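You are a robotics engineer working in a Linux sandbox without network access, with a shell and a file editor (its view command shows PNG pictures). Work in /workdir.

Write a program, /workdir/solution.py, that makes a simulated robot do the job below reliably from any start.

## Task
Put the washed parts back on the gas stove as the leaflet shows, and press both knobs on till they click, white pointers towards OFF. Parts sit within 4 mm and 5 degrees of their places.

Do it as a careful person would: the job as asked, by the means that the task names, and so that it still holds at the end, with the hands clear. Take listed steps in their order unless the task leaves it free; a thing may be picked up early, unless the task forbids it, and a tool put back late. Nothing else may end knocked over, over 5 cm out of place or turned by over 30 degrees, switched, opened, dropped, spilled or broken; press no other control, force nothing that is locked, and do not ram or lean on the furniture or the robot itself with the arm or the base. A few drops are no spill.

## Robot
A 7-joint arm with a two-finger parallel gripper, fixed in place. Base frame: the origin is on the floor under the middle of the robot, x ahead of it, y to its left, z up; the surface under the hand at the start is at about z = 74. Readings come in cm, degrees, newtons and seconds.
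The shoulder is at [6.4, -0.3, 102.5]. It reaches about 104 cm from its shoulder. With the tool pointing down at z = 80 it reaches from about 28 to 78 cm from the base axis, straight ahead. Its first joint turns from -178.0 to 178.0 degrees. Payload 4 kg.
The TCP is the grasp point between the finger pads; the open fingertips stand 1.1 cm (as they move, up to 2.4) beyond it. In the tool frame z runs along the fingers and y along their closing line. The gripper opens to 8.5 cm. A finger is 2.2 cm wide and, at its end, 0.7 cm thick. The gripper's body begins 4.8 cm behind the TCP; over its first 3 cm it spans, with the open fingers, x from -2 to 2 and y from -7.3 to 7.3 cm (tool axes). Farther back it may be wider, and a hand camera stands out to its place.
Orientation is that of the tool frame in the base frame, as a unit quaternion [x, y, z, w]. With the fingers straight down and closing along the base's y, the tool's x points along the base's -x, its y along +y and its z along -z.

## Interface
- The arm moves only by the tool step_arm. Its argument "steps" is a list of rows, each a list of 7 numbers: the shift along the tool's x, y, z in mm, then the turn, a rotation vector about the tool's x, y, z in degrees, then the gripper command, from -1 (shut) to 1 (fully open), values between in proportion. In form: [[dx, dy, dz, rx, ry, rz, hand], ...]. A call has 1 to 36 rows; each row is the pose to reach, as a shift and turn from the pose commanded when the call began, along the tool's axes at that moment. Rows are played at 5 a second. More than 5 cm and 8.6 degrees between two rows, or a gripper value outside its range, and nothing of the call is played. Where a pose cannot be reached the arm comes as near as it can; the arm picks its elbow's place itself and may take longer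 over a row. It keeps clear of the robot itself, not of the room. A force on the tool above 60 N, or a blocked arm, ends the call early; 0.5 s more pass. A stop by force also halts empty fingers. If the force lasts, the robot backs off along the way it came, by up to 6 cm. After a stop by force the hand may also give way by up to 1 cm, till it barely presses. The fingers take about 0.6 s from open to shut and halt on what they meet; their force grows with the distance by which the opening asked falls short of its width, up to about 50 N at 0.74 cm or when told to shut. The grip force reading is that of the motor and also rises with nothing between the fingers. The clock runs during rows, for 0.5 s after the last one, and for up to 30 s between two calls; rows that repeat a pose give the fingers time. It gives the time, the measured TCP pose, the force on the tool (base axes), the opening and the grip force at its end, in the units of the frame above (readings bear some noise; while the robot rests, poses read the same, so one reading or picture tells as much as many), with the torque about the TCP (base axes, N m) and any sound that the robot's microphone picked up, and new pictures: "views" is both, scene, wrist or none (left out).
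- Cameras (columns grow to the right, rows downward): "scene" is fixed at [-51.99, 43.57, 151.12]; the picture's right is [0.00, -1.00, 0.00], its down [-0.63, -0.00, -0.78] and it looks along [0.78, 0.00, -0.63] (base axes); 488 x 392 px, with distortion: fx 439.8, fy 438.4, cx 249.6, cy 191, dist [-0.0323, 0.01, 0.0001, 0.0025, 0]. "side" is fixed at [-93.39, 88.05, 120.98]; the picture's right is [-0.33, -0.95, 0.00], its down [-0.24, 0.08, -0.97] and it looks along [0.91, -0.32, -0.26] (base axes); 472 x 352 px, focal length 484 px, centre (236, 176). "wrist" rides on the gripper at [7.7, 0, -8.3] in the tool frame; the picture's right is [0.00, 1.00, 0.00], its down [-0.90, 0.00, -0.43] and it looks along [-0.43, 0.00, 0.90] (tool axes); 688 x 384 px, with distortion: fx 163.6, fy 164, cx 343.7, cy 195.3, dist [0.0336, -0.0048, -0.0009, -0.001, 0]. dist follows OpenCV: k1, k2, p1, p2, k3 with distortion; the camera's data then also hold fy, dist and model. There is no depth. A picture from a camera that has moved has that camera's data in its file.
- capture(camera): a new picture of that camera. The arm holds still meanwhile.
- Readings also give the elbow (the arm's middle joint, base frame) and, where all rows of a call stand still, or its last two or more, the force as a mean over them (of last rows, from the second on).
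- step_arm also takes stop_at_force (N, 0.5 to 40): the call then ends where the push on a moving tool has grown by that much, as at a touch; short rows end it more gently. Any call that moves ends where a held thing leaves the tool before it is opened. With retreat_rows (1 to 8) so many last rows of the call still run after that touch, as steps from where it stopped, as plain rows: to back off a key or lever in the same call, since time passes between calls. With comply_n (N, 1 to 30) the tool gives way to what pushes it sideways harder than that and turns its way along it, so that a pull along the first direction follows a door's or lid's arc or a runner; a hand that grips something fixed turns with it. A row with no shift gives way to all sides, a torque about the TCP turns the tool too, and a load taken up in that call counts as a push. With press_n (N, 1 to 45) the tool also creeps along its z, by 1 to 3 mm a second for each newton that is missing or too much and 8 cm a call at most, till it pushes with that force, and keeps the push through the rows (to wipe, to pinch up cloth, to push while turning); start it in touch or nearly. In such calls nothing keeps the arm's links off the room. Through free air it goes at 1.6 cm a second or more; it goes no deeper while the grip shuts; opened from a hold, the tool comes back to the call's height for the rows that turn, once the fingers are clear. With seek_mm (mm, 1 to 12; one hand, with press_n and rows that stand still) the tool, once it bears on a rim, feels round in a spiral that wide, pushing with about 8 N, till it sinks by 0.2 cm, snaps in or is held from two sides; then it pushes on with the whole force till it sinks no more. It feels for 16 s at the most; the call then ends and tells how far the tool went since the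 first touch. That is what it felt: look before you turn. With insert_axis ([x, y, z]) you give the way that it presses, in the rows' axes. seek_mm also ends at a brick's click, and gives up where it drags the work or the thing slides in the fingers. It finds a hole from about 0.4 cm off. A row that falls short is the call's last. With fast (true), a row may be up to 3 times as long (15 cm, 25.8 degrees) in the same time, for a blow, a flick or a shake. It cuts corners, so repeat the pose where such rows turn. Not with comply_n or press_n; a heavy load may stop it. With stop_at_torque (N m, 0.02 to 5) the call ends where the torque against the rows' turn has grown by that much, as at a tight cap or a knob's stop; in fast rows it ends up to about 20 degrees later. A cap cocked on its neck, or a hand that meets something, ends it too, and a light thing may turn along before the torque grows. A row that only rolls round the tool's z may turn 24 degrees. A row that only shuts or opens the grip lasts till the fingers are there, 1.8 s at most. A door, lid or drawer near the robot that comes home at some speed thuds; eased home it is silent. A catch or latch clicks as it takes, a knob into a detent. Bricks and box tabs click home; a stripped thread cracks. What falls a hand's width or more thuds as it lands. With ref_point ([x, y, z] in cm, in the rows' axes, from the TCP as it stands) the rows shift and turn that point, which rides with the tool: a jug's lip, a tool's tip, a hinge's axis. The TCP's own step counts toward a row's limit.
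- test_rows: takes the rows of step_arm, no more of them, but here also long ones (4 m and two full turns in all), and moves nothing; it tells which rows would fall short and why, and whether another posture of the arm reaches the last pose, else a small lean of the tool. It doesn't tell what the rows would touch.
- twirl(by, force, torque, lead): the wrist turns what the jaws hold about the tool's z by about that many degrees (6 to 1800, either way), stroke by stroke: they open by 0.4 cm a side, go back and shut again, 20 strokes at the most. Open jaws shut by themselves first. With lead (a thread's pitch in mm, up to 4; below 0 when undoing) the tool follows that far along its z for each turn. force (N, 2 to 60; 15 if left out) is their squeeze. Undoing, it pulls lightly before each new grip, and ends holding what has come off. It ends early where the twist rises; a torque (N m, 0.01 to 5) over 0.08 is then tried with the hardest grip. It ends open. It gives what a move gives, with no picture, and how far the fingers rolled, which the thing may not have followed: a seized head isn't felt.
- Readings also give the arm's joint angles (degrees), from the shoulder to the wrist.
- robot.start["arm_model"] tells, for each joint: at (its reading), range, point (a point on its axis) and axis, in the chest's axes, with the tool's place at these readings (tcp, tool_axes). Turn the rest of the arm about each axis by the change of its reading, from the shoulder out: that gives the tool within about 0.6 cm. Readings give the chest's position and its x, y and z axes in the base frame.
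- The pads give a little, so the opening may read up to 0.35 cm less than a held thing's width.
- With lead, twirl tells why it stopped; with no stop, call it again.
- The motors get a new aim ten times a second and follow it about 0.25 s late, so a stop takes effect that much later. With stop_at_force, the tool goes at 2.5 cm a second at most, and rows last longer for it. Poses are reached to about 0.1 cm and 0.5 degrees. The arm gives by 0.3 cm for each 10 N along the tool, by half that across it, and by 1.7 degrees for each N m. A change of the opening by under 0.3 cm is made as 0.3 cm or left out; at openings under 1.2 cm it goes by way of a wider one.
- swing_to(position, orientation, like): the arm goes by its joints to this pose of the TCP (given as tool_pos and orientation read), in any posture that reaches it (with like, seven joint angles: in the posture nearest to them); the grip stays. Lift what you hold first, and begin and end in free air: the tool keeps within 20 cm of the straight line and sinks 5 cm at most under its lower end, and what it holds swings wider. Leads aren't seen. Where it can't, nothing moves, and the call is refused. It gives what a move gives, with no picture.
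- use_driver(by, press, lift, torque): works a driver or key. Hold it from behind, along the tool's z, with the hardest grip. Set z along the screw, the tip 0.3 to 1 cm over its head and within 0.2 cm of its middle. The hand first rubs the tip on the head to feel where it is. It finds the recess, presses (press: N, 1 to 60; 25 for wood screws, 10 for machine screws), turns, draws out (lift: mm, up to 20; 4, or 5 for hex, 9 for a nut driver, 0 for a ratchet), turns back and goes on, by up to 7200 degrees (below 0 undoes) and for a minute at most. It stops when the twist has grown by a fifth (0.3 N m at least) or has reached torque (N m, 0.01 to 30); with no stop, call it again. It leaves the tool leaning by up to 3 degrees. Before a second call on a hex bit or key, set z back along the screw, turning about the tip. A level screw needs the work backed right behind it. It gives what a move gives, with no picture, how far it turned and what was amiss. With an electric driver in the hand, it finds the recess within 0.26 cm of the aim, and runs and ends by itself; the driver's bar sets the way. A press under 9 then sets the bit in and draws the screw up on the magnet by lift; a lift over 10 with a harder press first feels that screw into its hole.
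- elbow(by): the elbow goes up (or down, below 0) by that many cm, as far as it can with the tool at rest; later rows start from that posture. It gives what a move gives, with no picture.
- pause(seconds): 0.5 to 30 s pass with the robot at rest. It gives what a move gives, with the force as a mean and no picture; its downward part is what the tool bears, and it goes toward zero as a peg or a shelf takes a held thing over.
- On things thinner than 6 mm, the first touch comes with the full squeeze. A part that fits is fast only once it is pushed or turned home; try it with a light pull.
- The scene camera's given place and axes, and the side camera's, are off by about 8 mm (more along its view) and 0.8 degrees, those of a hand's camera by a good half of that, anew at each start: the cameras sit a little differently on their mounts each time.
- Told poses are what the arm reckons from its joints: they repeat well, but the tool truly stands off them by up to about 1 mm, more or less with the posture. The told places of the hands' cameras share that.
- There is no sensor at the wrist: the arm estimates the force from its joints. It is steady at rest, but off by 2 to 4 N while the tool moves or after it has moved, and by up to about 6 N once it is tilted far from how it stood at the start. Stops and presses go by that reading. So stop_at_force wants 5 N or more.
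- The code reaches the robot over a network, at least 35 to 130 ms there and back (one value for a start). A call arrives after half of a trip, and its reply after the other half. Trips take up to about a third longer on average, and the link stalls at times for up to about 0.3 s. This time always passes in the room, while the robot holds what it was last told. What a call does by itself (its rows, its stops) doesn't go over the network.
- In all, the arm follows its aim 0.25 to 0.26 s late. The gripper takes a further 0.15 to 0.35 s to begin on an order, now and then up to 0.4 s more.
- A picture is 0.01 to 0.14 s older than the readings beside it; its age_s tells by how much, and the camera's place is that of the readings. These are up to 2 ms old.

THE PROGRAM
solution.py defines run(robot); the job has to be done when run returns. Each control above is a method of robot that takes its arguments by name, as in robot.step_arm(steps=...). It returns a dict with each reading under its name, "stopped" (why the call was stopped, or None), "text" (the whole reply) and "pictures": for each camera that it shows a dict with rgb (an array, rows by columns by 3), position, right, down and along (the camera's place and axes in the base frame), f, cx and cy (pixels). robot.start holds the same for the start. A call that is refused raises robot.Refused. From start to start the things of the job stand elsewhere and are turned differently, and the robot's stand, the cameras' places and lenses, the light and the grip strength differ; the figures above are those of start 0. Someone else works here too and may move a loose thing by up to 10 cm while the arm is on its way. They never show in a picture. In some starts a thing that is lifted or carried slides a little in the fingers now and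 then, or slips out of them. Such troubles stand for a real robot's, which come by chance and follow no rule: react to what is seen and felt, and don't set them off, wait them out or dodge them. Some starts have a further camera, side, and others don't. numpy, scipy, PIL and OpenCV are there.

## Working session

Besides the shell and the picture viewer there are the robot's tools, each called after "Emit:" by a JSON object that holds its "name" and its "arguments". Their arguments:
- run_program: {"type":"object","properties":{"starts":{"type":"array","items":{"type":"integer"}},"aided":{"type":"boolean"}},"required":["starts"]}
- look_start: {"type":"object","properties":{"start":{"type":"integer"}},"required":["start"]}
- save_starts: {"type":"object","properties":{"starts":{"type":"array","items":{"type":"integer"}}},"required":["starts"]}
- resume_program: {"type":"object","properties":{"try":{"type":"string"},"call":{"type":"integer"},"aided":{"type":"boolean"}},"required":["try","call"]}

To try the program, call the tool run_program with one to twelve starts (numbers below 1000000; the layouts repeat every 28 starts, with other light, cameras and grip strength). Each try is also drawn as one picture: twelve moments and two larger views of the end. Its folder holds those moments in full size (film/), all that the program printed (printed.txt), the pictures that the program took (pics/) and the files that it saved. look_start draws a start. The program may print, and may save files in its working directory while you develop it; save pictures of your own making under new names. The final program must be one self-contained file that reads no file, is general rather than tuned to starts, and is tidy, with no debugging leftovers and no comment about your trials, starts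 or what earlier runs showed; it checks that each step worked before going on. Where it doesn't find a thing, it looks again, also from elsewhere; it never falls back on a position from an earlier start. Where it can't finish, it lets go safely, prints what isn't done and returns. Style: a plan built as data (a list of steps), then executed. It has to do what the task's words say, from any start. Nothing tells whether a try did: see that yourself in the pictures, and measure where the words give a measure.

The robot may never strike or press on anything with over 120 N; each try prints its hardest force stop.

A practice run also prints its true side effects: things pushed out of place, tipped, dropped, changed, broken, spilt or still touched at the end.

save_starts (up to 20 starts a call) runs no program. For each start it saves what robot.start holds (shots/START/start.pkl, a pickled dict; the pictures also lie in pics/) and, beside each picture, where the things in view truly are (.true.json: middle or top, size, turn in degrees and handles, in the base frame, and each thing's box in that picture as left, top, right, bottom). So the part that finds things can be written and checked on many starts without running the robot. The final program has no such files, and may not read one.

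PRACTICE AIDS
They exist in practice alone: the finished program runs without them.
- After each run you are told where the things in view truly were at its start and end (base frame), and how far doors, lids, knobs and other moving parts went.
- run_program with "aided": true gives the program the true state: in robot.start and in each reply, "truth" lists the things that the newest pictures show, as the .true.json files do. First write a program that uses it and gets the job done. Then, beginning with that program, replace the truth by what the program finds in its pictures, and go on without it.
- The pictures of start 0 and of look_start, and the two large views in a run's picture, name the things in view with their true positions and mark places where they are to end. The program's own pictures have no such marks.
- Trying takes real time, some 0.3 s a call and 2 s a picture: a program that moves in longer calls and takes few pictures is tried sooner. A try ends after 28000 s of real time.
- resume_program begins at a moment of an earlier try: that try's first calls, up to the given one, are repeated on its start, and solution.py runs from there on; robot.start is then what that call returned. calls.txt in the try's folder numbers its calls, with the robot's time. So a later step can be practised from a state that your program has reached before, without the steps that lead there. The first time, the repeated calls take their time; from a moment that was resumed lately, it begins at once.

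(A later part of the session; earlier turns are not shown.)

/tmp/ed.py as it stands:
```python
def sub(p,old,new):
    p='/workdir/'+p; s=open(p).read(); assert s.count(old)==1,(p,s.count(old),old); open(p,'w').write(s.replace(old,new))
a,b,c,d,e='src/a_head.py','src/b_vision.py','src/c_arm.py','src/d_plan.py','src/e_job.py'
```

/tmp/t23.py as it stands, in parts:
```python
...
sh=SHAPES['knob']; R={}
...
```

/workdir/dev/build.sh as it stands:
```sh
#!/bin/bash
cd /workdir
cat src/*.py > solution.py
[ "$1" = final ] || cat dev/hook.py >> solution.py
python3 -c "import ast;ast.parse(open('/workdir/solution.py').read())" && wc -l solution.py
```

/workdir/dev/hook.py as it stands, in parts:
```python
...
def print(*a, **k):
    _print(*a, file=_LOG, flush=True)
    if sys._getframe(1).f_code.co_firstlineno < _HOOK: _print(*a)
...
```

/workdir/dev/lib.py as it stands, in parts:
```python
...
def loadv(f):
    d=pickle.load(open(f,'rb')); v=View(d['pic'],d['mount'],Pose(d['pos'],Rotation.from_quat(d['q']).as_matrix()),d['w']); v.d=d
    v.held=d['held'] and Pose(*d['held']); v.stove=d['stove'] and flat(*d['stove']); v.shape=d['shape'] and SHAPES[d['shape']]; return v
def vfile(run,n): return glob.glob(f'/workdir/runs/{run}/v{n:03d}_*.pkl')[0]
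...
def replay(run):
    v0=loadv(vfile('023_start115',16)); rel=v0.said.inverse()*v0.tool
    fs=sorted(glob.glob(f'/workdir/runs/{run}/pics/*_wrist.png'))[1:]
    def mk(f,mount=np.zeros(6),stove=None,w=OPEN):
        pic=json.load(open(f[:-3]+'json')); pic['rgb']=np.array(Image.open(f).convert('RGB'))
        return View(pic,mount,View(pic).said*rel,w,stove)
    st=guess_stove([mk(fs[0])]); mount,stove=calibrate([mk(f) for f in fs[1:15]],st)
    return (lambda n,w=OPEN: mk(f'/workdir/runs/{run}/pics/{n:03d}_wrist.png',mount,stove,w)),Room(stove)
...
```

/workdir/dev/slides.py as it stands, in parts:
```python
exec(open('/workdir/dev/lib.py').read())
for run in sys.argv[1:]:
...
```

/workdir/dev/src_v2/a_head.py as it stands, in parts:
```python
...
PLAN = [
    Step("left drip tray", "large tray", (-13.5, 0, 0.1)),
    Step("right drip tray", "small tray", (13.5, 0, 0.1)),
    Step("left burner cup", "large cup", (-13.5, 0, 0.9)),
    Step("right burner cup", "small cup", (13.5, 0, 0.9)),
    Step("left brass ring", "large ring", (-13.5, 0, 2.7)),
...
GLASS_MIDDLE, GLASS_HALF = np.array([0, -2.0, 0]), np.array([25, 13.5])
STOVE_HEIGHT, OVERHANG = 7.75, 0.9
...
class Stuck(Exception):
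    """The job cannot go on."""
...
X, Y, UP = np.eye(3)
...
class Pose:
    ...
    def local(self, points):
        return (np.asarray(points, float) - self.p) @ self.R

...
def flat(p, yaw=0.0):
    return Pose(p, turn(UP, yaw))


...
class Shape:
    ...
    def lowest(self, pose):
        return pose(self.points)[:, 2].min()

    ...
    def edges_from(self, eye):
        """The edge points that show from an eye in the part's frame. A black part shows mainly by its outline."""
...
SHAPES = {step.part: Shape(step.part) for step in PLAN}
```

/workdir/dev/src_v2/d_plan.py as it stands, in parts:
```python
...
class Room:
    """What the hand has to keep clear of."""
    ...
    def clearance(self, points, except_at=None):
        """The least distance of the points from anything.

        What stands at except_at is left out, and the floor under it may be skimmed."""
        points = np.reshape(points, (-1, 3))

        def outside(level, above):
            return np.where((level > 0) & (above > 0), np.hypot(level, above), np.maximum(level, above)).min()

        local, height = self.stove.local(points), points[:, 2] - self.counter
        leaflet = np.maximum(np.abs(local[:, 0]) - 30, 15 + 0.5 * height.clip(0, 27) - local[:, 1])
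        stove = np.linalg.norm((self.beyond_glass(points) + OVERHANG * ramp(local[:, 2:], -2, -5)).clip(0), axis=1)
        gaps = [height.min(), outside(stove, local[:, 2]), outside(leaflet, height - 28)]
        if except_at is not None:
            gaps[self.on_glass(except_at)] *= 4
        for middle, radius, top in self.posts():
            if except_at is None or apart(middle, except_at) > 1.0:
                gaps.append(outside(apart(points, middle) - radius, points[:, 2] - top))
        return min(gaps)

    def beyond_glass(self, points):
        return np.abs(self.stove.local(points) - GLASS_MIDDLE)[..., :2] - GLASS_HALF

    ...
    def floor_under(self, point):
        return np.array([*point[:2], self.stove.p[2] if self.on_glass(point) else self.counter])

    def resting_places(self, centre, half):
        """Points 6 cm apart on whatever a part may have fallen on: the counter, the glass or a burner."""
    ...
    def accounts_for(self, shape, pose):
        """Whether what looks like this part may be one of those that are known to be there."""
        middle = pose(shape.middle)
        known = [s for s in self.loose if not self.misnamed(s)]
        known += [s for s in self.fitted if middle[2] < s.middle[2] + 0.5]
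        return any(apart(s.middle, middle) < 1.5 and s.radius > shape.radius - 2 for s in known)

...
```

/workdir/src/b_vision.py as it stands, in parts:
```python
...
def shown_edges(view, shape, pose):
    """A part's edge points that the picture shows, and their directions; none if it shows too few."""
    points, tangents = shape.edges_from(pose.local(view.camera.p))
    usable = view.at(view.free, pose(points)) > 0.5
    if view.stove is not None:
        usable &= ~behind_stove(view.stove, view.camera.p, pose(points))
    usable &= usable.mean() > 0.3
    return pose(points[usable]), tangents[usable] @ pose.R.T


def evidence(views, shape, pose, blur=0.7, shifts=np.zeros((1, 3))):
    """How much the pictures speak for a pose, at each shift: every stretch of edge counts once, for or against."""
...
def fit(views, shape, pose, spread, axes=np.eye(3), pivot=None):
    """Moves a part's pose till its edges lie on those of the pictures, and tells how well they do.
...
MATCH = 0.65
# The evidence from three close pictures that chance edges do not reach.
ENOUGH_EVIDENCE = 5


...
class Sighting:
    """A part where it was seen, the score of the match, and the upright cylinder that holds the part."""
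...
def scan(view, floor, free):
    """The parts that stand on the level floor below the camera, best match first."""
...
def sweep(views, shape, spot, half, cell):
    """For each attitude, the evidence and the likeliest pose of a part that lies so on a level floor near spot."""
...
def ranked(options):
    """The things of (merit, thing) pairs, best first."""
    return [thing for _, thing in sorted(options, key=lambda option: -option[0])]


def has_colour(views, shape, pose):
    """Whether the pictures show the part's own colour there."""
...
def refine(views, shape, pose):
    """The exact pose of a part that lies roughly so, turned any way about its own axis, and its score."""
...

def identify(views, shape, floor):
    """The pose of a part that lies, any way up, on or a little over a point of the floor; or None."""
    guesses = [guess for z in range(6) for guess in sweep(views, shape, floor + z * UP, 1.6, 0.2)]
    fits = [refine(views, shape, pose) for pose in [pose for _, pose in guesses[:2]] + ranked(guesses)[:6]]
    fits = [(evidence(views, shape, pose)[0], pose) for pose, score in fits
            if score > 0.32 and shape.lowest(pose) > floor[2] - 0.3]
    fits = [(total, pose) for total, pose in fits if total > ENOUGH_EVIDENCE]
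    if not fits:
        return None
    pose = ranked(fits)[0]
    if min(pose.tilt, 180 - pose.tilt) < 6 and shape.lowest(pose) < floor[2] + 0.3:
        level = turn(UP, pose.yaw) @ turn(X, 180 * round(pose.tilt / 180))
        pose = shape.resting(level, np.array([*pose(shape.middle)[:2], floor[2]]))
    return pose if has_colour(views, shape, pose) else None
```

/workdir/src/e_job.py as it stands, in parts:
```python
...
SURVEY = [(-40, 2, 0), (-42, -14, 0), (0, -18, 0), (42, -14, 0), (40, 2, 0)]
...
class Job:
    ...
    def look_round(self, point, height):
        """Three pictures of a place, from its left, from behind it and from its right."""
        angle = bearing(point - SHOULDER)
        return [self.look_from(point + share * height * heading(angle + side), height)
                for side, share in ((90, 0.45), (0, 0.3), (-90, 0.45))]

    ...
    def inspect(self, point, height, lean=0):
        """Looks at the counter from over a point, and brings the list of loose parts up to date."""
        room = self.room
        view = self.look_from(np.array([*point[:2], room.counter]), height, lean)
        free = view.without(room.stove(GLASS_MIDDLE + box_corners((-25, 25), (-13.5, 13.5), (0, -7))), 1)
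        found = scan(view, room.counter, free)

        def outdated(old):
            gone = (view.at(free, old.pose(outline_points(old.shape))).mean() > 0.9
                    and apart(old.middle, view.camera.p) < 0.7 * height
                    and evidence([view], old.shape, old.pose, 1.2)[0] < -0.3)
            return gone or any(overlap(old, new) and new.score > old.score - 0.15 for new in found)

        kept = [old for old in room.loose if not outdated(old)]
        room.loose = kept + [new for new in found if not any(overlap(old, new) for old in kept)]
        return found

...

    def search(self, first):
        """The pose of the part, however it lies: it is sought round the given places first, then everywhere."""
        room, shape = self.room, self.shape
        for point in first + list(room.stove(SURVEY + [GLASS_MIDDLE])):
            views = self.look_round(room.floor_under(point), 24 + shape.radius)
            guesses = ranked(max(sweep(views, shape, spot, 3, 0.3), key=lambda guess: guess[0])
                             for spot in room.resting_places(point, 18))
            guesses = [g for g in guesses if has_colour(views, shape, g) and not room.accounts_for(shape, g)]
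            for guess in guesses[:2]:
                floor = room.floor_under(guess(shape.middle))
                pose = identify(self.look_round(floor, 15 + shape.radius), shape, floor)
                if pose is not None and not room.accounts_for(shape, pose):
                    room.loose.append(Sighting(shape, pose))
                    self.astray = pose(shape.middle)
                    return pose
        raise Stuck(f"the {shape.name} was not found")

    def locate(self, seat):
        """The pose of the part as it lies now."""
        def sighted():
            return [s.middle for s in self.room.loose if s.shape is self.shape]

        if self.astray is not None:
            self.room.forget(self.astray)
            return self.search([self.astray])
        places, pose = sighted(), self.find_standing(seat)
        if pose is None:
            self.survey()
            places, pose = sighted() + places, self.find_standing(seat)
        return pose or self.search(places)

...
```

```bash
cd /workdir; cat > /tmp/e5.py <<'EOF'
exec(open('/tmp/ed.py').read())
sub(d,'''        leaflet = np.maximum(np.abs(local[:, 0]) - 30, 15 + 0.5 * height.clip(0, 27) - local[:, 1])
''','')
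sub(d,'outside(leaflet, height - 28)]','outside(self.off_leaflet(points), height - 28)]')
sub(d,'''    def beyond_glass(self, points):
''','''    def off_leaflet(self, points):
        """The level distance from the leaflet, which leans back behind the stove."""
        x, y, z = self.stove.local(points).T
        return np.maximum(np.abs(x) - 30, 15 + 0.5 * np.clip(z + STOVE_HEIGHT, 0, 27) - y)

    def beyond_glass(self, points):
''')
sub(e,'''        found = scan(view, room.counter, free)
''','''        found = [s for s in scan(view, room.counter, free) if room.off_leaflet(s.middle) > 0]
''')
EOF
python3 /tmp/e5.py; dev/build.sh; cat > /tmp/t41.py <<'EOF'
exec(open('/workdir/dev/lib.py').read())
import multiprocessing as mp
cv2.setNumThreads(1); ENOUGH_EVIDENCE=1
rng=np.random.default_rng(0); jobs=[]
for run in ('023_start115','013_start14','014_start19','012_start6'):
    ns=sorted(int(os.path.basename(g)[1:4]) for g in glob.glob(f'runs/{run}/v*_check.pkl'))
    tr=[ns[i:i+3] for i in range(0,len(ns)-2,3)]
    for t in tr:
        k=[s.part for s in PLAN].index(loadv(vfile(run,t[0])).shape.name)
        if k>=10: continue
        for name in sorted({PLAN[k+1].part,PLAN[min(k+2,11)].part}):
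            jobs.append((run,t,k,name,rng.uniform(0,360),rng.uniform(0,8)))
def work(j):
    run,ns,k,name,ang,r=j; vs=[loadv(vfile(run,n)) for n in ns]; sh=SHAPES[name]; room=Room(vs[0].stove)
    room.fitted=[Sighting(SHAPES[s.part], room.stove*flat(s.seat,90)) for s in PLAN[:k+1]]
    c=room.stove(PLAN[k].seat)
    gs=ranked(max(sweep(vs,sh,spot,3,.3),key=lambda g:g[0]) for spot in room.resting_places(c,6))
    gs=[g for g in gs if has_colour(vs,sh,g) and not room.accounts_for(sh,g)]
    if not gs: return None
    floor=room.floor_under(gs[0](sh.middle)); p=identify(vs,sh,floor)
    if p is None or room.accounts_for(sh,p): return None
    return f"{run} {ns[0]} after {PLAN[k].part}: {sh.name} at {room.stove.local(p(sh.middle))} tilt {p.tilt:.0f} score {fit(vs,sh,p,(.01,)*6)[1]:.2f} ev {np.array([evidence([v],sh,p)[0] for v in vs])}"
print(len(jobs))
with mp.Pool(2) as P:
    for r in P.imap(work,jobs):
        if r: print(r,flush=True)
EOF
time OMP_NUM_THREADS=1 timeout 570 python3 /tmp/t41.py
```

```text
1633 solution.py
76
023_start115 53 after large ring: large cap at [-10.07  -3.37   2.62] tilt 64 score 0.35 ev [2.58 3.56 3.95]
023_start115 60 after small ring: small cap at [14.38 -3.87  3.64] tilt 54 score 0.33 ev [1.37 2.24 3.85]multiprocessing.pool.RemoteTraceback: 
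"""
Traceback (most recent call last):
  File "/tmp/t41.py", line 20, in work
    floor=room.floor_under(gs[0](sh.middle)); p=identify(vs,sh,floor)
                                                ~~~~~~~~^^^^^^^^^^^^^
  File "core", line 697, in identify
  File "core", line 691, in refine
  File "core", line 503, in fit
  File "core", line 471, in shown_edges
  File "core", line 347, in at
ValueError: cannot reshape array of size 0 into shape (0,2)
"""

The above exception was the direct cause of the following exception:

Traceback (most recent call last):
  File "/tmp/t41.py", line 25, in <module>
    for r in P.imap(work,jobs):
             ~~~~~~^^^^^^^^^^^
ValueError: cannot reshape array of size 0 into shape (0,2)

real	1m43.526s
user	3m23.395s
sys	0m0.751s
```

```bash
cd /workdir; cat > /tmp/e6.py <<'EOF'
exec(open('/tmp/ed.py').read())
sub(b,'''    points, tangents = shape.edges_from(pose.local(view.camera.p))
    usable =''','''    points, tangents = shape.edges_from(pose.local(view.camera.p))
    if not len(points):
        return points, tangents
    usable =''')
sub(b,'''# The evidence from three close pictures that chance edges do not reach.
ENOUGH_EVIDENCE = 5
''','''# For a part that lies any way up: the least evidence that counts, and the edge score that leaves no doubt.
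ENOUGH_EVIDENCE, SURE_SCORE = 5, 0.42
''')
s=open('/workdir/'+b).read(); i=s.index('def identify('); j=s.index('    if min(pose.tilt, 180 - pose.tilt) < 6')
s=s[:i]+'''def identify(views, shape, floor):
    """The edge score and pose of a part that lies, any way up, on or a little over a point of the floor; or None."""
    guesses = [guess for z in range(6) for guess in sweep(views, shape, floor + z * UP, 1.6, 0.2)]
    fits = [refine(views, shape, pose) for pose in [pose for _, pose in guesses[:2]] + ranked(guesses)[:6]]
    fits = [(evidence(views, shape, pose)[0], (score, pose)) for pose, score in fits
            if score > 0.32 and shape.lowest(pose) > floor[2] - 0.3]
    if not any(total > ENOUGH_EVIDENCE for total, _ in fits):
        return None
    score, pose = ranked(fits)[0]
'''+s[j:]
open('/workdir/'+b,'w').write(s)
sub(b,'    return pose if has_colour(views, shape, pose) else None','    return (score, pose) if has_colour(views, shape, pose) else None')
s=open('/workdir/'+e).read(); i=s.index('    def search('); j=s.index('    def locate(')
s=s[:i]+'''    def candidates(self, first):
        """Yields the score and pose of whatever looks like the part, round the given places first, then everywhere."""
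        room, shape = self.room, self.shape
        for point in first + list(room.stove(SURVEY + [GLASS_MIDDLE])):
            views = self.look_round(room.floor_under(point), 24 + shape.radius)
            guesses = ranked(max(sweep(views, shape, spot, 3, 0.3), key=lambda guess: guess[0])
                             for spot in room.resting_places(point, 18))
            guesses = [g for g in guesses if has_colour(views, shape, g) and not room.accounts_for(shape, g)]
            for guess in guesses[:2]:
                floor = room.floor_under(guess(shape.middle))
                found = identify(self.look_round(floor, 15 + shape.radius), shape, floor)
                if found is not None and not room.accounts_for(shape, found[1]):
                    yield found

    def search(self, first):
        """The pose of the part, however it lies. A doubtful match is taken only if there is no better one."""
        found = []
        for score, pose in self.candidates(first):
            found.append((score, pose))
            if score > SURE_SCORE:
                break
        if not found:
            raise Stuck(f"the {self.shape.name} was not found")
        part = Sighting(self.shape, ranked(found)[0])
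        self.room.loose.append(part)
        self.astray = part.middle
        return part.pose

'''+s[j:]
open('/workdir/'+e,'w').write(s)
s=open('/tmp/t41.py').read().replace("p=identify(vs,sh,floor)","p=identify(vs,sh,floor); p=p and p[1]"); open('/tmp/t41.py','w').write(s)
EOF
python3 /tmp/e6.py; dev/build.sh; awk 'length>120' src/*.py; time OMP_NUM_THREADS=1 timeout 570 python3 /tmp/t41.py
```

```text
1645 solution.py
76
023_start115 53 after large ring: large cap at [-10.07  -3.37   2.62] tilt 64 score 0.35 ev [2.58 3.56 3.95]
023_start115 60 after small ring: small cap at [14.38 -3.87  3.64] tilt 54 score 0.33 ev [1.37 2.24 3.85]
023_start115 67 after large cap: small cap at [-15.52  -4.7    2.18] tilt 67 score 0.43 ev [2.09 3.92 3.81]
023_start115 86 after large support: knob at [-9.95 -3.67  2.64] tilt 65 score 0.42 ev [1.14 2.65 1.43]
023_start115 93 after small support: knob at [14.74 -3.48  4.61] tilt 94 score 0.34 ev [-2.74  1.25  5.24]
013_start14 56 after large ring: large cap at [-10.23  -3.54   2.8 ] tilt 65 score 0.35 ev [3.06 3.7  3.41]
013_start14 63 after small ring: large cap at [15.38 -3.78  2.61] tilt 64 score 0.34 ev [2.87 2.4  4.47]
013_start14 63 after small ring: small cap at [14.97 -3.56  3.29] tilt 69 score 0.36 ev [0.97 4.53 3.29]
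013_start14 70 after large cap: small cap at [-13.49  -4.77   3.23] tilt 50 score 0.36 ev [2.76 1.67 3.96]
013_start14 84 after large support: knob at [-9.81 -3.57  2.48] tilt 120 score 0.32 ev [0.79 1.73 0.53]
014_start19 67 after large cap: small cap at [-14.47  -4.77   2.88] tilt 49 score 0.34 ev [2.42 1.9  3.17]
014_start19 81 after large support: knob at [-9.36 -3.51  1.9 ] tilt 67 score 0.39 ev [ 1.32  2.09 -0.51]
014_start19 88 after small support: knob at [14.8  -3.63  4.54] tilt 95 score 0.34 ev [-3.42  0.92  3.56]
012_start6 53 after large ring: large cap at [-9.92 -3.16  2.9 ] tilt 64 score 0.33 ev [2.59 3.53 3.88]
real	9m30.012s
user	0m1.025s
sys	0m0.128s
```

```bash
cd /workdir; sed -i 's/ENOUGH_EVIDENCE, SURE_SCORE = 5, 0.42/ENOUGH_EVIDENCE, SURE_SCORE = 5, 0.45/' src/b_vision.py; pkill -f t41.py; dev/build.sh
```

```text
1645 solution.py
```

Emit:
{"name": "run_program", "arguments": {"starts": [157,153], "aided": true}}

```text
start 157: the program ran to its end; ended at 761 s after 473 calls; force stops 0; side effects: none; picture: runs/026_start157/film.png
truly, at the start (base frame, cm): gas stove middle [58.0, 43.0, 78.8], turned -48.0 degrees; large drip tray middle [66.9, 3.3, 74.8], turned -48.0 degrees; large burner cup middle [37.6, 28.9, 75.2], turned -40.0 degrees; large brass burner ring middle [48.9, 18.5, 74.9], turned -141.0 degrees; large burner cap middle [26.4, 57.8, 74.8], turned -55.0 degrees; large pan support middle [41.3, 84.5, 77.4], turned -170.0 degrees; small drip tray middle [16.3, 51.3, 74.8], turned -133.0 degrees; small burner cup middle [41.2, 22.2, 75.2], turned 134.0 degrees; small brass burner ring middle [31.9, 37.9, 74.9], turned 68.0 degrees; small burner cap middle [56.9, 12.6, 74.8], turned 174.0 degrees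; small pan support middle [89.1, 10.6, 77.4], turned 108.0 degrees; stove knob middle [11.8, 65.2, 75.1], turned -97.0 degrees; stove knob middle [73.8, 15.3, 75.1], turned 96.0 degrees
truly, at the end (base frame, cm): gas stove middle [58.0, 43.0, 78.8], turned -48.0 degrees; large drip tray middle [49.6, 53.6, 82.6], turned -20.0 degrees; large burner cup middle [49.7, 53.8, 83.8], turned -44.0 degrees; large brass burner ring middle [49.7, 53.8, 85.3], turned -115.0 degrees; large burner cap middle [49.6, 53.7, 86.3], turned -103.0 degrees; large pan support middle [49.7, 53.6, 85.2], turned 132.0 degrees; small drip tray middle [67.8, 33.8, 82.6], turned -150.0 degrees; small burner cup middle [67.7, 33.7, 83.8], turned -168.0 degrees; small brass burner ring middle [67.8, 33.8, 85.3], turned -9.0 degrees; small burner cap middle [67.8, 33.8, 86.3], turned -172.0 degrees; small pan support middle [67.8, 33.7, 85.2], turned 132.0 degrees; stove knob middle [52.7, 32.6, 83.0], turned -48.0 degrees; stove knob middle [47.1, 38.8, 83.0], turned -46.0 degrees
left burner cap: it slipped out of the fingers
left burner cap: it slipped out of the fingers
All parts are back on the stove.

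start 153: the program ran to its end; ended at 725 s after 436 calls; force stops 0; side effects: none; picture: runs/026_start153/film.png
truly, at the start (base frame, cm): gas stove middle [65.0, 4.0, 78.8], turned -94.0 degrees; large drip tray middle [40.0, -34.2, 74.8], turned 145.0 degrees; large burner cup middle [38.6, 9.6, 75.2], turned -92.0 degrees; large brass burner ring middle [42.5, -7.4, 74.9], turned -91.0 degrees; large burner cap middle [38.1, 30.8, 74.8], turned -97.0 degrees; large pan support middle [64.6, 46.4, 77.4], turned -3.0 degrees; small drip tray middle [40.9, 44.5, 74.8], turned -8.0 degrees; small burner cup middle [34.4, 1.3, 75.2], turned -17.0 degrees; small brass burner ring middle [36.9, 19.3, 74.9], turned 121.0 degrees; small burner cap middle [43.2, -16.2, 74.8], turned 51.0 degrees; small pan support middle [66.8, -41.4, 77.4], turned -15.0 degrees; stove knob middle [52.2, 60.7, 75.1], turned -26.0 degrees; stove knob middle [53.6, -46.3, 75.1], turned -2.0 degrees
truly, at the end (base frame, cm): gas stove middle [65.0, 4.0, 78.8], turned -94.0 degrees; large drip tray middle [66.7, 17.4, 82.6], turned -175.0 degrees; large burner cup middle [66.8, 17.3, 83.8], turned -96.0 degrees; large brass burner ring middle [66.8, 17.4, 85.3], turned -64.0 degrees; large burner cap middle [66.8, 17.4, 86.3], turned -130.0 degrees; large pan support middle [66.9, 17.4, 85.2], turned -4.0 degrees; small drip tray middle [65.1, -9.5, 82.6], turned -56.0 degrees; small burner cup middle [65.1, -9.5, 83.8], turned -20.0 degrees; small brass burner ring middle [65.1, -9.6, 85.3], turned 87.0 degrees; small burner cap middle [65.1, -9.6, 86.3], turned 62.0 degrees; small pan support middle [65.0, -9.5, 85.2], turned -4.0 degrees; stove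 knob middle [54.4, 8.9, 83.0], turned -94.0 degrees; stove knob middle [53.8, 0.5, 83.0], turned -94.0 degrees
left knob: it slipped out of the fingers
All parts are back on the stove.
```

```bash
cd /workdir; for r in 026_start157 026_start153; do grep -E "survey|SEARCH|DROP|SET DOWN" runs/$r/log.txt | cut -c1-330; done; dev/build.sh final; cp solution.py dev/final_v3.py; python3 -m pyflakes solution.py
```

```text
survey 12 [('large support', 1.09), ('small ring', 1.05), ('knob', 1.02), ('small tray', 1.24), ('large ring', 1.21), ('large cup', 1.02), ('large cap', 0.97), ('small cup', 0.95), ('small cap', 0.96), ('large tray', 1.22), ('small support', 1.04), ('knob', 0.93)]
  DROP at tool [-31.97 -14.54   9.39] stopped in row 6: th w 0.31 t 353.3
  SEARCH v71 47s -> (array([-32.94, -15.97,  -6.95]), 'err [-0.05  0.07  0.03] tilt 0.0/0 yaw 0.0')
  DROP at tool [-32.93 -16.13   5.24] stopped in row 4: th w 2.5 t 416.5
  SEARCH v79 41s -> (array([-31.61, -15.77,  -6.95]), 'err [-0.02  0.02  0.03] tilt 0.0/0 yaw 0.0')
survey 12 [('large support', 1.11), ('knob', 1.06), ('small tray', 1.15), ('large ring', 1.15), ('small ring', 1.0), ('large cup', 0.97), ('large cap', 0.96), ('small cup', 0.85), ('large tray', 1.16), ('small support', 1.12), ('knob', 1.0), ('small cap', 0.89)]
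  DROP at tool [-47.58 -15.78   6.8 ] stopped in row 8: th w 0.0 t 549.8
  SEARCH v99 39s -> (array([-54.53,  -1.16,  -6.65]), 'err [-0.07  0.02 -0.02] tilt 0.0/0 yaw -1.3')
1545 solution.py
python3.13: No module named pyflakes
```

Emit:
{"name": "run_program", "arguments": {"starts": [185,190,191,192,193,194,195,196,197,198]}}

```text
start 185: the program ran to its end; ended at 655 s after 404 calls; force stops 0; side effects: none; picture: runs/027_start185/film.png
truly, at the start (base frame, cm): gas stove middle [58.0, 43.0, 78.8], turned -48.0 degrees; large drip tray middle [66.9, 3.3, 74.8], turned -48.0 degrees; large burner cup middle [37.6, 28.9, 75.2], turned -40.0 degrees; large brass burner ring middle [48.9, 18.5, 74.9], turned -141.0 degrees; large burner cap middle [26.4, 57.8, 74.8], turned -55.0 degrees; large pan support middle [41.3, 84.5, 77.4], turned -170.0 degrees; small drip tray middle [16.3, 51.3, 74.8], turned -133.0 degrees; small burner cup middle [41.2, 22.2, 75.2], turned 134.0 degrees; small brass burner ring middle [31.9, 37.9, 74.9], turned 68.0 degrees; small burner cap middle [56.9, 12.6, 74.8], turned 174.0 degrees; small pan support middle [89.1, 10.6, 77.4], turned 108.0 degrees; stove knob middle [11.8, 65.2, 75.1], turned -97.0 degrees; stove knob middle [73.8, 15.3, 75.1], turned 96.0 degrees
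truly, at the end (base frame, cm): gas stove middle [58.0, 43.0, 78.8], turned -48.0 degrees; large drip tray middle [49.5, 53.6, 82.6], turned -20.0 degrees; large burner cup middle [49.7, 53.7, 83.8], turned -44.0 degrees; large brass burner ring middle [49.7, 53.7, 85.3], turned -115.0 degrees; large burner cap middle [49.7, 53.7, 86.3], turned -88.0 degrees; large pan support middle [49.7, 53.7, 85.2], turned 132.0 degrees; small drip tray middle [67.6, 33.6, 82.6], turned -149.0 degrees; small burner cup middle [67.7, 33.7, 83.8], turned 31.0 degrees; small brass burner ring middle [67.7, 33.7, 85.3], turned -10.0 degrees; small burner cap middle [67.8, 33.7, 86.3], turned -173.0 degrees; small pan support middle [67.7, 33.7, 85.2], turned 132.0 degrees; stove knob middle [52.7, 32.6, 83.0], turned -48.0 degrees; stove knob middle [47.1, 38.8, 83.0], turned -47.0 degrees
All parts are back on the stove.

start 190: the program ran to its end; ended at 675 s after 419 calls; force stops 0; side effects: none; picture: runs/027_start190/film.png
truly, at the start (base frame, cm): gas stove middle [63.0, 9.4, 78.8], turned -89.0 degrees; large drip tray middle [38.5, -30.3, 74.8], turned -89.0 degrees; large burner cup middle [39.4, 8.7, 75.2], turned -106.0 degrees; large brass burner ring middle [65.9, -24.4, 74.9], turned 93.0 degrees; large burner cap middle [40.5, 38.9, 74.8], turned -157.0 degrees; large pan support middle [75.5, 46.7, 77.4], turned 82.0 degrees; small drip tray middle [46.0, 50.8, 74.8], turned -176.0 degrees; small burner cup middle [34.4, 0.8, 75.2], turned -89.0 degrees; small brass burner ring middle [36.1, 17.5, 74.9], turned 13.0 degrees; small burner cap middle [50.9, -21.1, 74.8], turned -177.0 degrees; small pan support middle [60.2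, -44.8, 77.4], turned -82.0 degrees; stove knob middle [57.0, 41.5, 75.1], turned 98.0 degrees; stove knob middle [50.4, -29.3, 75.1], turned -163.0 degrees
truly, at the end (base frame, cm): gas stove middle [63.0, 9.4, 78.8], turned -89.0 degrees; large drip tray middle [63.6, 23.0, 82.6], turned 3.0 degrees; large burner cup middle [63.7, 22.8, 83.8], turned -105.0 degrees; large brass burner ring middle [63.7, 22.9, 85.3], turned 139.0 degrees; large burner cap middle [63.7, 22.8, 86.3], turned 174.0 degrees; large pan support middle [63.7, 22.9, 85.2], turned 91.0 degrees; small drip tray middle [64.2, -4.0, 82.6], turned 140.0 degrees; small burner cup middle [64.3, -4.1, 83.8], turned -88.0 degrees; small brass burner ring middle [64.3, -4.1, 85.3], turned -15.0 degrees; small burner cap middle [64.3, -4.1, 86.3], turned -115.0 degrees; small pan support middle [64.2, -4.1, 85.2], turned 1.0 degrees; stove knob middle [52.0, 13.3, 83.0], turned -88.0 degrees; stove knob middle [52.2, 4.9, 83.0], turned -88.0 degrees
All parts are back on the stove.

start 191: the program ran to its end; ended at 633 s after 413 calls; force stops 0; side effects: none; picture: runs/027_start191/film.png
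truly, at the start (base frame, cm): gas stove middle [56.5, 41.8, 78.8], turned -52.0 degrees; large drip tray middle [71.1, -5.5, 74.8], turned -16.0 degrees; large burner cup middle [33.0, 26.2, 75.2], turned -37.0 degrees; large brass burner ring middle [47.6, 11.2, 74.9], turned -148.0 degrees; large burner cap middle [20.4, 38.4, 74.8], turned 57.0 degrees; large pan support middle [29.2, 69.3, 77.4], turned 71.0 degrees; small drip tray middle [12.7, 51.1, 74.8], turned -40.0 degrees; small burner cup middle [44.2, 21.2, 75.2], turned -39.0 degrees; small brass burner ring middle [26.4, 32.0, 74.9], turned 18.0 degrees; small burner cap middle [57.0, 1.3, 74.8], turned 42.0 degrees; small pan support middle [78.1, 13.1, 77.4], turned -45.0 degrees; stove knob middle [7.4, 63.6, 75.1], turned 107.0 degrees; stove knob middle [88.9, 3.9, 75.1], turned -91.0 degrees
truly, at the end (base frame, cm): gas stove middle [56.5, 41.8, 78.8], turned -52.0 degrees; large drip tray middle [48.8, 52.8, 82.6], turned 26.0 degrees; large burner cup middle [48.9, 52.9, 83.8], turned -28.0 degrees; large brass burner ring middle [48.8, 52.9, 85.3], turned -109.0 degrees; large burner cap middle [48.9, 52.9, 86.3], turned 37.0 degrees; large pan support middle [48.8, 52.9, 85.2], turned 38.0 degrees; small drip tray middle [65.7, 31.6, 82.6], turned -106.0 degrees; small burner cup middle [65.7, 31.7, 83.8], turned -46.0 degrees; small brass burner ring middle [65.7, 31.7, 85.3], turned -18.0 degrees; small burner cap middle [65.7, 31.7, 86.3], turned 65.0 degrees; small pan support middle [65.7, 31.8, 85.2], turned -51.0 degrees; stove knob middle [45.3, 38.2, 83.0], turned -51.0 degrees; stove knob middle [50.6, 31.7, 83.0], turned -52.0 degrees
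All parts are back on the stove.

start 192: the program ran to its end; ended at 612 s after 397 calls; force stops 0; side effects: none; picture: runs/027_start192/film.png
truly, at the start (base frame, cm): gas stove middle [46.4, 39.3, 78.8], turned -45.0 degrees; large drip tray middle [65.9, -6.1, 74.8], turned 45.0 degrees; large burner cup middle [27.2, 25.6, 75.2], turned -72.0 degrees; large brass burner ring middle [45.9, 9.3, 74.9], turned 38.0 degrees; large burner cap middle [8.1, 75.4, 74.8], turned 126.0 degrees; large pan support middle [25.2, 71.3, 77.4], turned -41.0 degrees; small drip tray middle [4.7, 48.1, 74.8], turned 171.0 degrees; small burner cup middle [38.2, 18.1, 75.2], turned -19.0 degrees; small brass burner ring middle [13.8, 37.5, 74.9], turned 55.0 degrees; small burner cap middle [62.2, 13.1, 74.8], turned -140.0 degrees; small pan support middle [80.6, 13.7, 77.4], turned 115.0 degrees; stove knob middle [0.1, 65.4, 75.1], turned 28.0 degrees; stove knob middle [55.3, -2.3, 75.1], turned -127.0 degrees
truly, at the end (base frame, cm): gas stove middle [46.4, 39.3, 78.8], turned -45.0 degrees; large drip tray middle [37.4, 49.4, 82.6], turned 119.0 degrees; large burner cup middle [37.5, 49.5, 83.8], turned -57.0 degrees; large brass burner ring middle [37.5, 49.5, 85.3], turned 83.0 degrees; large burner cap middle [37.5, 49.5, 86.3], turned 95.0 degrees; large pan support middle [37.4, 49.5, 85.2], turned -45.0 degrees; small drip tray middle [56.5, 30.4, 82.6], turned 127.0 degrees; small burner cup middle [56.6, 30.5, 83.8], turned -19.0 degrees; small brass burner ring middle [56.6, 30.4, 85.3], turned 10.0 degrees; small burner cap middle [56.5, 30.4, 86.3], turned -80.0 degrees; small pan support middle [56.5, 30.4, 85.2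], turned 134.0 degrees; stove knob middle [41.6, 28.6, 83.0], turned -44.0 degrees; stove knob middle [35.6, 34.5, 83.0], turned -45.0 degrees
All parts are back on the stove.

start 193: the program ran to its end; ended at 1803 s after 1045 calls; force stops 0; side effects: none; picture: runs/027_start193/film.png
truly, at the start (base frame, cm): gas stove middle [37.8, 46.9, 78.8], turned -43.0 degrees; large drip tray middle [59.3, -1.3, 74.8], turned 52.0 degrees; large burner cup middle [19.5, 32.7, 75.2], turned 92.0 degrees; large brass burner ring middle [31.4, 18.2, 74.9], turned 130.0 degrees; large burner cap middle [5.6, 45.5, 74.8], turned 153.0 degrees; large pan support middle [11.5, 84.1, 77.4], turned -2.0 degrees; small drip tray middle [0.5, 61.6, 74.8], turned -37.0 degrees; small burner cup middle [25.3, 25.3, 75.2], turned -30.0 degrees; small brass burner ring middle [12.5, 40.0, 74.9], turned -80.0 degrees; small burner cap middle [46.0, 6.2, 74.8], turned -41.0 degrees; small pan support middle [73.6, 19.9, 77.4], turned -95.0 degrees; stove knob middle [-8.9, 67.5, 75.1], turned -23.0 degrees; stove knob middle [52.2, 14.9, 75.1], turned 177.0 degrees
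truly, at the end (base frame, cm): gas stove middle [37.7, 46.5, 78.8], turned -42.0 degrees; large drip tray middle [28.3, 56.2, 82.6], turned 145.0 degrees; large burner cup middle [28.4, 56.2, 83.8], turned 95.0 degrees; large brass burner ring middle [28.4, 56.3, 85.3], turned 162.0 degrees; large burner cap middle [28.4, 56.3, 86.3], turned 155.0 degrees; large pan support middle [28.4, 56.3, 85.2], turned -42.0 degrees; small drip tray middle [48.3, 38.3, 82.6], turned -79.0 degrees; small burner cup middle [48.3, 38.1, 83.8], turned -42.0 degrees; small brass burner ring middle [48.4, 38.2, 85.3], turned -127.0 degrees; small burner cap middle [48.4, 38.2, 86.3], turned -9.0 degrees; small pan support middle [48.3, 38.2, 85.2], turned -42.0 degrees; stove knob middle [33.5, 35.6, 83.0], turned -45.0 degrees; stove knob middle [27.3, 41.2, 83.0], turned -42.0 degrees
left burner cap: it slipped out of the fingers
right pan support: it slipped out of the fingers
right knob: it slipped out of the fingers
right knob: it does not lie on its seat
right knob: it does not lie on its seat
right knob: it does not lie on its seat
right knob: it does not lie on its seat
right knob: it does not lie on its seat
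right knob: it does not lie on its seat
right knob: it does not lie on its seat
right knob: it does not lie on its seat
right knob: it does not lie on its seat
Stopped: the right knob could not be fitted. Not done: right knob.

start 194: the program ran to its end; ended at 152 s after 91 calls; force stops 0; side effects: none; picture: runs/027_start194/film.png
truly, at the start (base frame, cm): gas stove middle [52.2, 50.2, 78.8], turned -39.0 degrees; large drip tray middle [66.2, 7.4, 74.8], turned 36.0 degrees; large burner cup middle [30.1, 39.4, 75.2], turned -42.0 degrees; large brass burner ring middle [44.7, 20.4, 74.9], turned -44.0 degrees; large burner cap middle [17.4, 52.5, 74.8], turned -31.0 degrees; large pan support middle [32.2, 86.4, 77.4], turned -87.0 degrees; small drip tray middle [9.1, 71.1, 74.8], turned -52.0 degrees; small burner cup middle [33.5, 31.4, 75.2], turned 127.0 degrees; small brass burner ring middle [23.0, 44.2, 74.9], turned -58.0 degrees; small burner cap middle [54.5, 14.3, 74.8], turned 58.0 degrees; small pan support middle [81.4, 21.9, 77.4], turned 162.0 degrees; stove knob middle [20.0, 74.9, 75.1], turned 49.0 degrees; stove knob middle [76.6, -3.5, 75.1], turned -35.0 degrees
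truly, at the end (base frame, cm): gas stove middle [52.2, 50.2, 78.8], turned -39.0 degrees; large drip tray middle [66.2, 7.4, 74.8], turned 36.0 degrees; large burner cup middle [30.1, 39.4, 75.2], turned -42.0 degrees; large brass burner ring middle [44.7, 20.4, 74.9], turned -44.0 degrees; large burner cap middle [17.4, 52.5, 74.8], turned -31.0 degrees; large pan support middle [32.2, 86.4, 77.4], turned -87.0 degrees; small drip tray middle [9.1, 71.1, 74.8], turned -52.0 degrees; small burner cup middle [33.5, 31.4, 75.2], turned 127.0 degrees; small brass burner ring middle [23.0, 44.2, 74.9], turned -58.0 degrees; small burner cap middle [54.5, 14.3, 74.8], turned 58.0 degrees; small pan support middle [81.4, 21.9, 77.4], turned 162.0 degrees; stove knob middle [20.0, 74.9, 75.1], turned 49.0 degrees; stove knob middle [76.6, -3.5, 75.1], turned -35.0 degrees; leaflet middle [72.0, 73.9, 87.3], turned -38.0 degrees
Stopped: the stove was not found. Not done: left drip tray, right drip tray, left burner cup, right burner cup, left brass ring, right brass ring, left burner cap, right burner cap, left pan support, right pan support, left knob, right knob.

start 195: the program ran to its end; ended at 616 s after 397 calls; force stops 0; side effects: none; picture: runs/027_start195/film.png
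truly, at the start (base frame, cm): gas stove middle [43.7, 52.0, 78.8], turned -40.0 degrees; large drip tray middle [64.2, 10.5, 74.8], turned 116.0 degrees; large burner cup middle [23.8, 35.3, 75.2], turned -42.0 degrees; large brass burner ring middle [38.5, 24.9, 74.9], turned -65.0 degrees; large burner cap middle [11.3, 50.2, 74.8], turned -162.0 degrees; large pan support middle [15.4, 78.9, 77.4], turned -33.0 degrees; small drip tray middle [2.2, 59.6, 74.8], turned -47.0 degrees; small burner cup middle [28.3, 28.7, 75.2], turned -36.0 degrees; small brass burner ring middle [18.5, 43.5, 74.9], turned -41.0 degrees; small burner cap middle [42.8, 14.6, 74.8], turned -9.0 degrees; small pan support middle [79.6, 24.5, 77.4], turned 110.0 degrees; stove knob middle [-3.6, 72.8, 75.1], turned -121.0 degrees; stove knob middle [59.0, 23.5, 75.1], turned -4.0 degrees
truly, at the end (base frame, cm): gas stove middle [43.7, 52.0, 78.8], turned -40.0 degrees; large drip tray middle [33.9, 61.4, 82.6], turned 166.0 degrees; large burner cup middle [34.0, 61.5, 83.8], turned -38.0 degrees; large brass burner ring middle [34.0, 61.5, 85.3], turned -45.0 degrees; large burner cap middle [34.0, 61.4, 86.3], turned -172.0 degrees; large pan support middle [33.8, 61.5, 85.2], turned -40.0 degrees; small drip tray middle [54.5, 44.1, 82.6], turned -85.0 degrees; small burner cup middle [54.6, 44.1, 83.8], turned -46.0 degrees; small brass burner ring middle [54.6, 44.0, 85.3], turned -66.0 degrees; small burner cap middle [54.6, 44.0, 86.3], turned 10.0 degrees; small pan support middle [54.5, 44.0, 85.2], turned 141.0 degrees; stove knob middle [39.8, 40.9, 83.0], turned -40.0 degrees; stove knob middle [33.4, 46.4, 83.0], turned -40.0 degrees
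All parts are back on the stove.

start 196: the program ran to its end; ended at 726 s after 438 calls; force stops 0; side effects: none; picture: runs/027_start196/film.png
truly, at the start (base frame, cm): gas stove middle [47.5, 54.7, 78.8], turned -44.0 degrees; large drip tray middle [63.1, 15.0, 74.8], turned -25.0 degrees; large burner cup middle [23.7, 38.2, 75.2], turned 33.0 degrees; large brass burner ring middle [42.9, 31.3, 74.9], turned -136.0 degrees; large burner cap middle [14.2, 54.3, 74.8], turned -60.0 degrees; large pan support middle [20.4, 82.2, 77.4], turned -110.0 degrees; small drip tray middle [7.1, 64.1, 74.8], turned -45.0 degrees; small burner cup middle [34.3, 28.9, 75.2], turned -125.0 degrees; small brass burner ring middle [18.1, 45.1, 74.9], turned -27.0 degrees; small burner cap middle [45.6, 21.8, 74.8], turned 152.0 degrees; small pan support middle [86.8, 30.1, 77.4], turned 2.0 degrees; stove knob middle [0.6, 78.7, 75.1], turned 70.0 degrees; stove knob middle [74.2, 2.7, 75.1], turned -119.0 degrees
truly, at the end (base frame, cm): gas stove middle [47.5, 54.7, 78.8], turned -44.0 degrees; large drip tray middle [38.5, 64.8, 82.6], turned 5.0 degrees; large burner cup middle [38.5, 64.9, 83.8], turned -27.0 degrees; large brass burner ring middle [38.5, 64.9, 85.3], turned -135.0 degrees; large burner cap middle [38.5, 64.9, 86.3], turned -74.0 degrees; large pan support middle [38.5, 64.8, 85.2], turned -134.0 degrees; small drip tray middle [57.8, 46.1, 82.6], turned -88.0 degrees; small burner cup middle [57.9, 46.0, 83.8], turned -124.0 degrees; small brass burner ring middle [57.9, 45.9, 85.3], turned -56.0 degrees; small burner cap middle [57.9, 45.9, 86.3], turned -149.0 degrees; small pan support middle [57.9, 45.9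, 85.2], turned 45.0 degrees; stove knob middle [36.8, 49.9, 83.0], turned -44.0 degrees; stove knob middle [42.8, 44.0, 83.0], turned -43.0 degrees
left drip tray: it slipped out of the fingers
All parts are back on the stove.

start 197: the program ran to its end; ended at 796 s after 455 calls; force stops 0; side effects: none; picture: runs/027_start197/film.png
truly, at the start (base frame, cm): gas stove middle [52.4, 38.1, 78.8], turned -45.0 degrees; large drip tray middle [66.3, 1.3, 74.8], turned -67.0 degrees; large burner cup middle [29.2, 23.8, 75.2], turned 151.0 degrees; large brass burner ring middle [44.3, 9.0, 74.9], turned -41.0 degrees; large burner cap middle [8.4, 44.2, 74.8], turned -38.0 degrees; large pan support middle [28.4, 67.7, 77.4], turned -36.0 degrees; small drip tray middle [0.2, 59.4, 74.8], turned 130.0 degrees; small burner cup middle [35.5, 17.5, 75.2], turned -90.0 degrees; small brass burner ring middle [22.8, 35.3, 74.9], turned 103.0 degrees; small burner cap middle [49.5, 0.0, 74.8], turned -46.0 degrees; small pan support middle [86.8, 15.0, 77.4], turned 82.0 degrees; stove knob middle [15.5, 57.1, 75.1], turned -106.0 degrees; stove knob middle [83.1, -9.2, 75.1], turned 6.0 degrees
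truly, at the end (base frame, cm): gas stove middle [52.4, 38.1, 78.8], turned -45.0 degrees; large drip tray middle [43.7, 48.4, 82.6], turned -23.0 degrees; large burner cup middle [43.7, 48.3, 83.8], turned 155.0 degrees; large brass burner ring middle [43.6, 48.4, 85.3], turned 4.0 degrees; large burner cap middle [43.5, 48.5, 86.3], turned -69.0 degrees; large pan support middle [43.6, 48.5, 85.2], turned -45.0 degrees; small drip tray middle [62.5, 29.1, 82.6], turned 70.0 degrees; small burner cup middle [62.5, 29.2, 83.8], turned -86.0 degrees; small brass burner ring middle [62.6, 29.2, 85.3], turned 73.0 degrees; small burner cap middle [62.6, 29.1, 86.3], turned -16.0 degrees; small pan support middle [62.5, 29.1, 85.2], turned 134.0 degrees; stove knob middle [41.7, 33.4, 83.0], turned -46.0 degrees; stove knob middle [47.6, 27.4, 83.0], turned -45.0 degrees
left pan support: it slipped out of the fingers
left pan support: it slipped out of the fingers
All parts are back on the stove.

start 198: the program ran to its end; ended at 701 s after 444 calls; force stops 0; side effects: none; picture: runs/027_start198/film.png
truly, at the start (base frame, cm): gas stove middle [44.7, 50.0, 78.8], turned -47.0 degrees; large drip tray middle [59.5, 3.7, 74.8], turned -118.0 degrees; large burner cup middle [20.2, 35.0, 75.2], turned -21.0 degrees; large brass burner ring middle [37.4, 25.4, 74.9], turned 49.0 degrees; large burner cap middle [8.9, 53.4, 74.8], turned -73.0 degrees; large pan support middle [27.4, 86.2, 77.4], turned -113.0 degrees; small drip tray middle [1.1, 67.8, 74.8], turned 128.0 degrees; small burner cup middle [31.5, 32.2, 75.2], turned 174.0 degrees; small brass burner ring middle [20.6, 46.2, 74.9], turned -47.0 degrees; small burner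 cap middle [46.4, 13.7, 74.8], turned -90.0 degrees; small pan support middle [67.5, 23.7, 77.4], turned -45.0 degrees; stove knob middle [14.6, 73.1, 75.1], turned 162.0 degrees; stove knob middle [80.7, 13.9, 75.1], turned 4.0 degrees
truly, at the end (base frame, cm): gas stove middle [44.7, 50.0, 78.8], turned -47.0 degrees; large drip tray middle [36.0, 60.4, 82.6], turned -74.0 degrees; large burner cup middle [36.1, 60.6, 83.8], turned -23.0 degrees; large brass burner ring middle [36.1, 60.6, 85.3], turned 78.0 degrees; large burner cap middle [36.1, 60.5, 86.3], turned -105.0 degrees; large pan support middle [36.0, 60.6, 85.2], turned -137.0 degrees; small drip tray middle [54.5, 40.9, 82.6], turned 81.0 degrees; small burner cup middle [54.6, 40.9, 83.8], turned 157.0 degrees; small brass burner ring middle [54.6, 40.9, 85.3], turned -64.0 degrees; small burner cap middle [54.7, 40.9, 86.3], turned -76.0 degrees; small pan support middle [54.6, 40.9, 85.2], turned -47.0 degrees; stove knob middle [33.8, 45.6, 83.0], turned -50.0 degrees; stove knob middle [39.6, 39.5, 83.0], turned -46.0 degrees
right brass ring: it is no longer where it was seen
All parts are back on the stove.
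```

```bash
cd /workdir; ls runs/027_start194/pics | grep png | tr '\n' ' '; python3 - <<'EOF'
from PIL import Image
import glob
fs=sorted(glob.glob('/workdir/runs/027_start194/pics/*.png'))
ims=[Image.open(f).convert('RGB').resize((480,268)) for f in fs[:20]]
S=Image.new('RGB',(1920,268*5))
for i,im in enumerate(ims): S.paste(im,(i%4*480,i//4*268))
S.save('/workdir/pics/a.png')
EOF
```

```text
000_scene.png 000_side.png 000_wrist.png 004_wrist.png 007_wrist.png 009_wrist.png 012_wrist.png 014_wrist.png 017_wrist.png 019_wrist.png 022_wrist.png 024_wrist.png 027_wrist.png 029_wrist.png 032_wrist.png 034_wrist.png 037_wrist.png 039_wrist.png 042_wrist.png 045_wrist.png 047_wrist.png 050_wrist.png 052_wrist.png 055_wrist.png 057_wrist.png 060_wrist.png 062_wrist.png 065_wrist.png 067_wrist.png 070_wrist.png 072_wrist.png 075_wrist.png 077_wrist.png 080_wrist.png 083_wrist.png 085_wrist.png 087_wrist.png 090_wrist.png 092_wrist.png 094_wrist.png 097_wrist.png 099_wrist.png 101_wrist.png 104_wrist.png 106_wrist.png 108_wrist.png 111_wrist.png 113_wrist.png 
```

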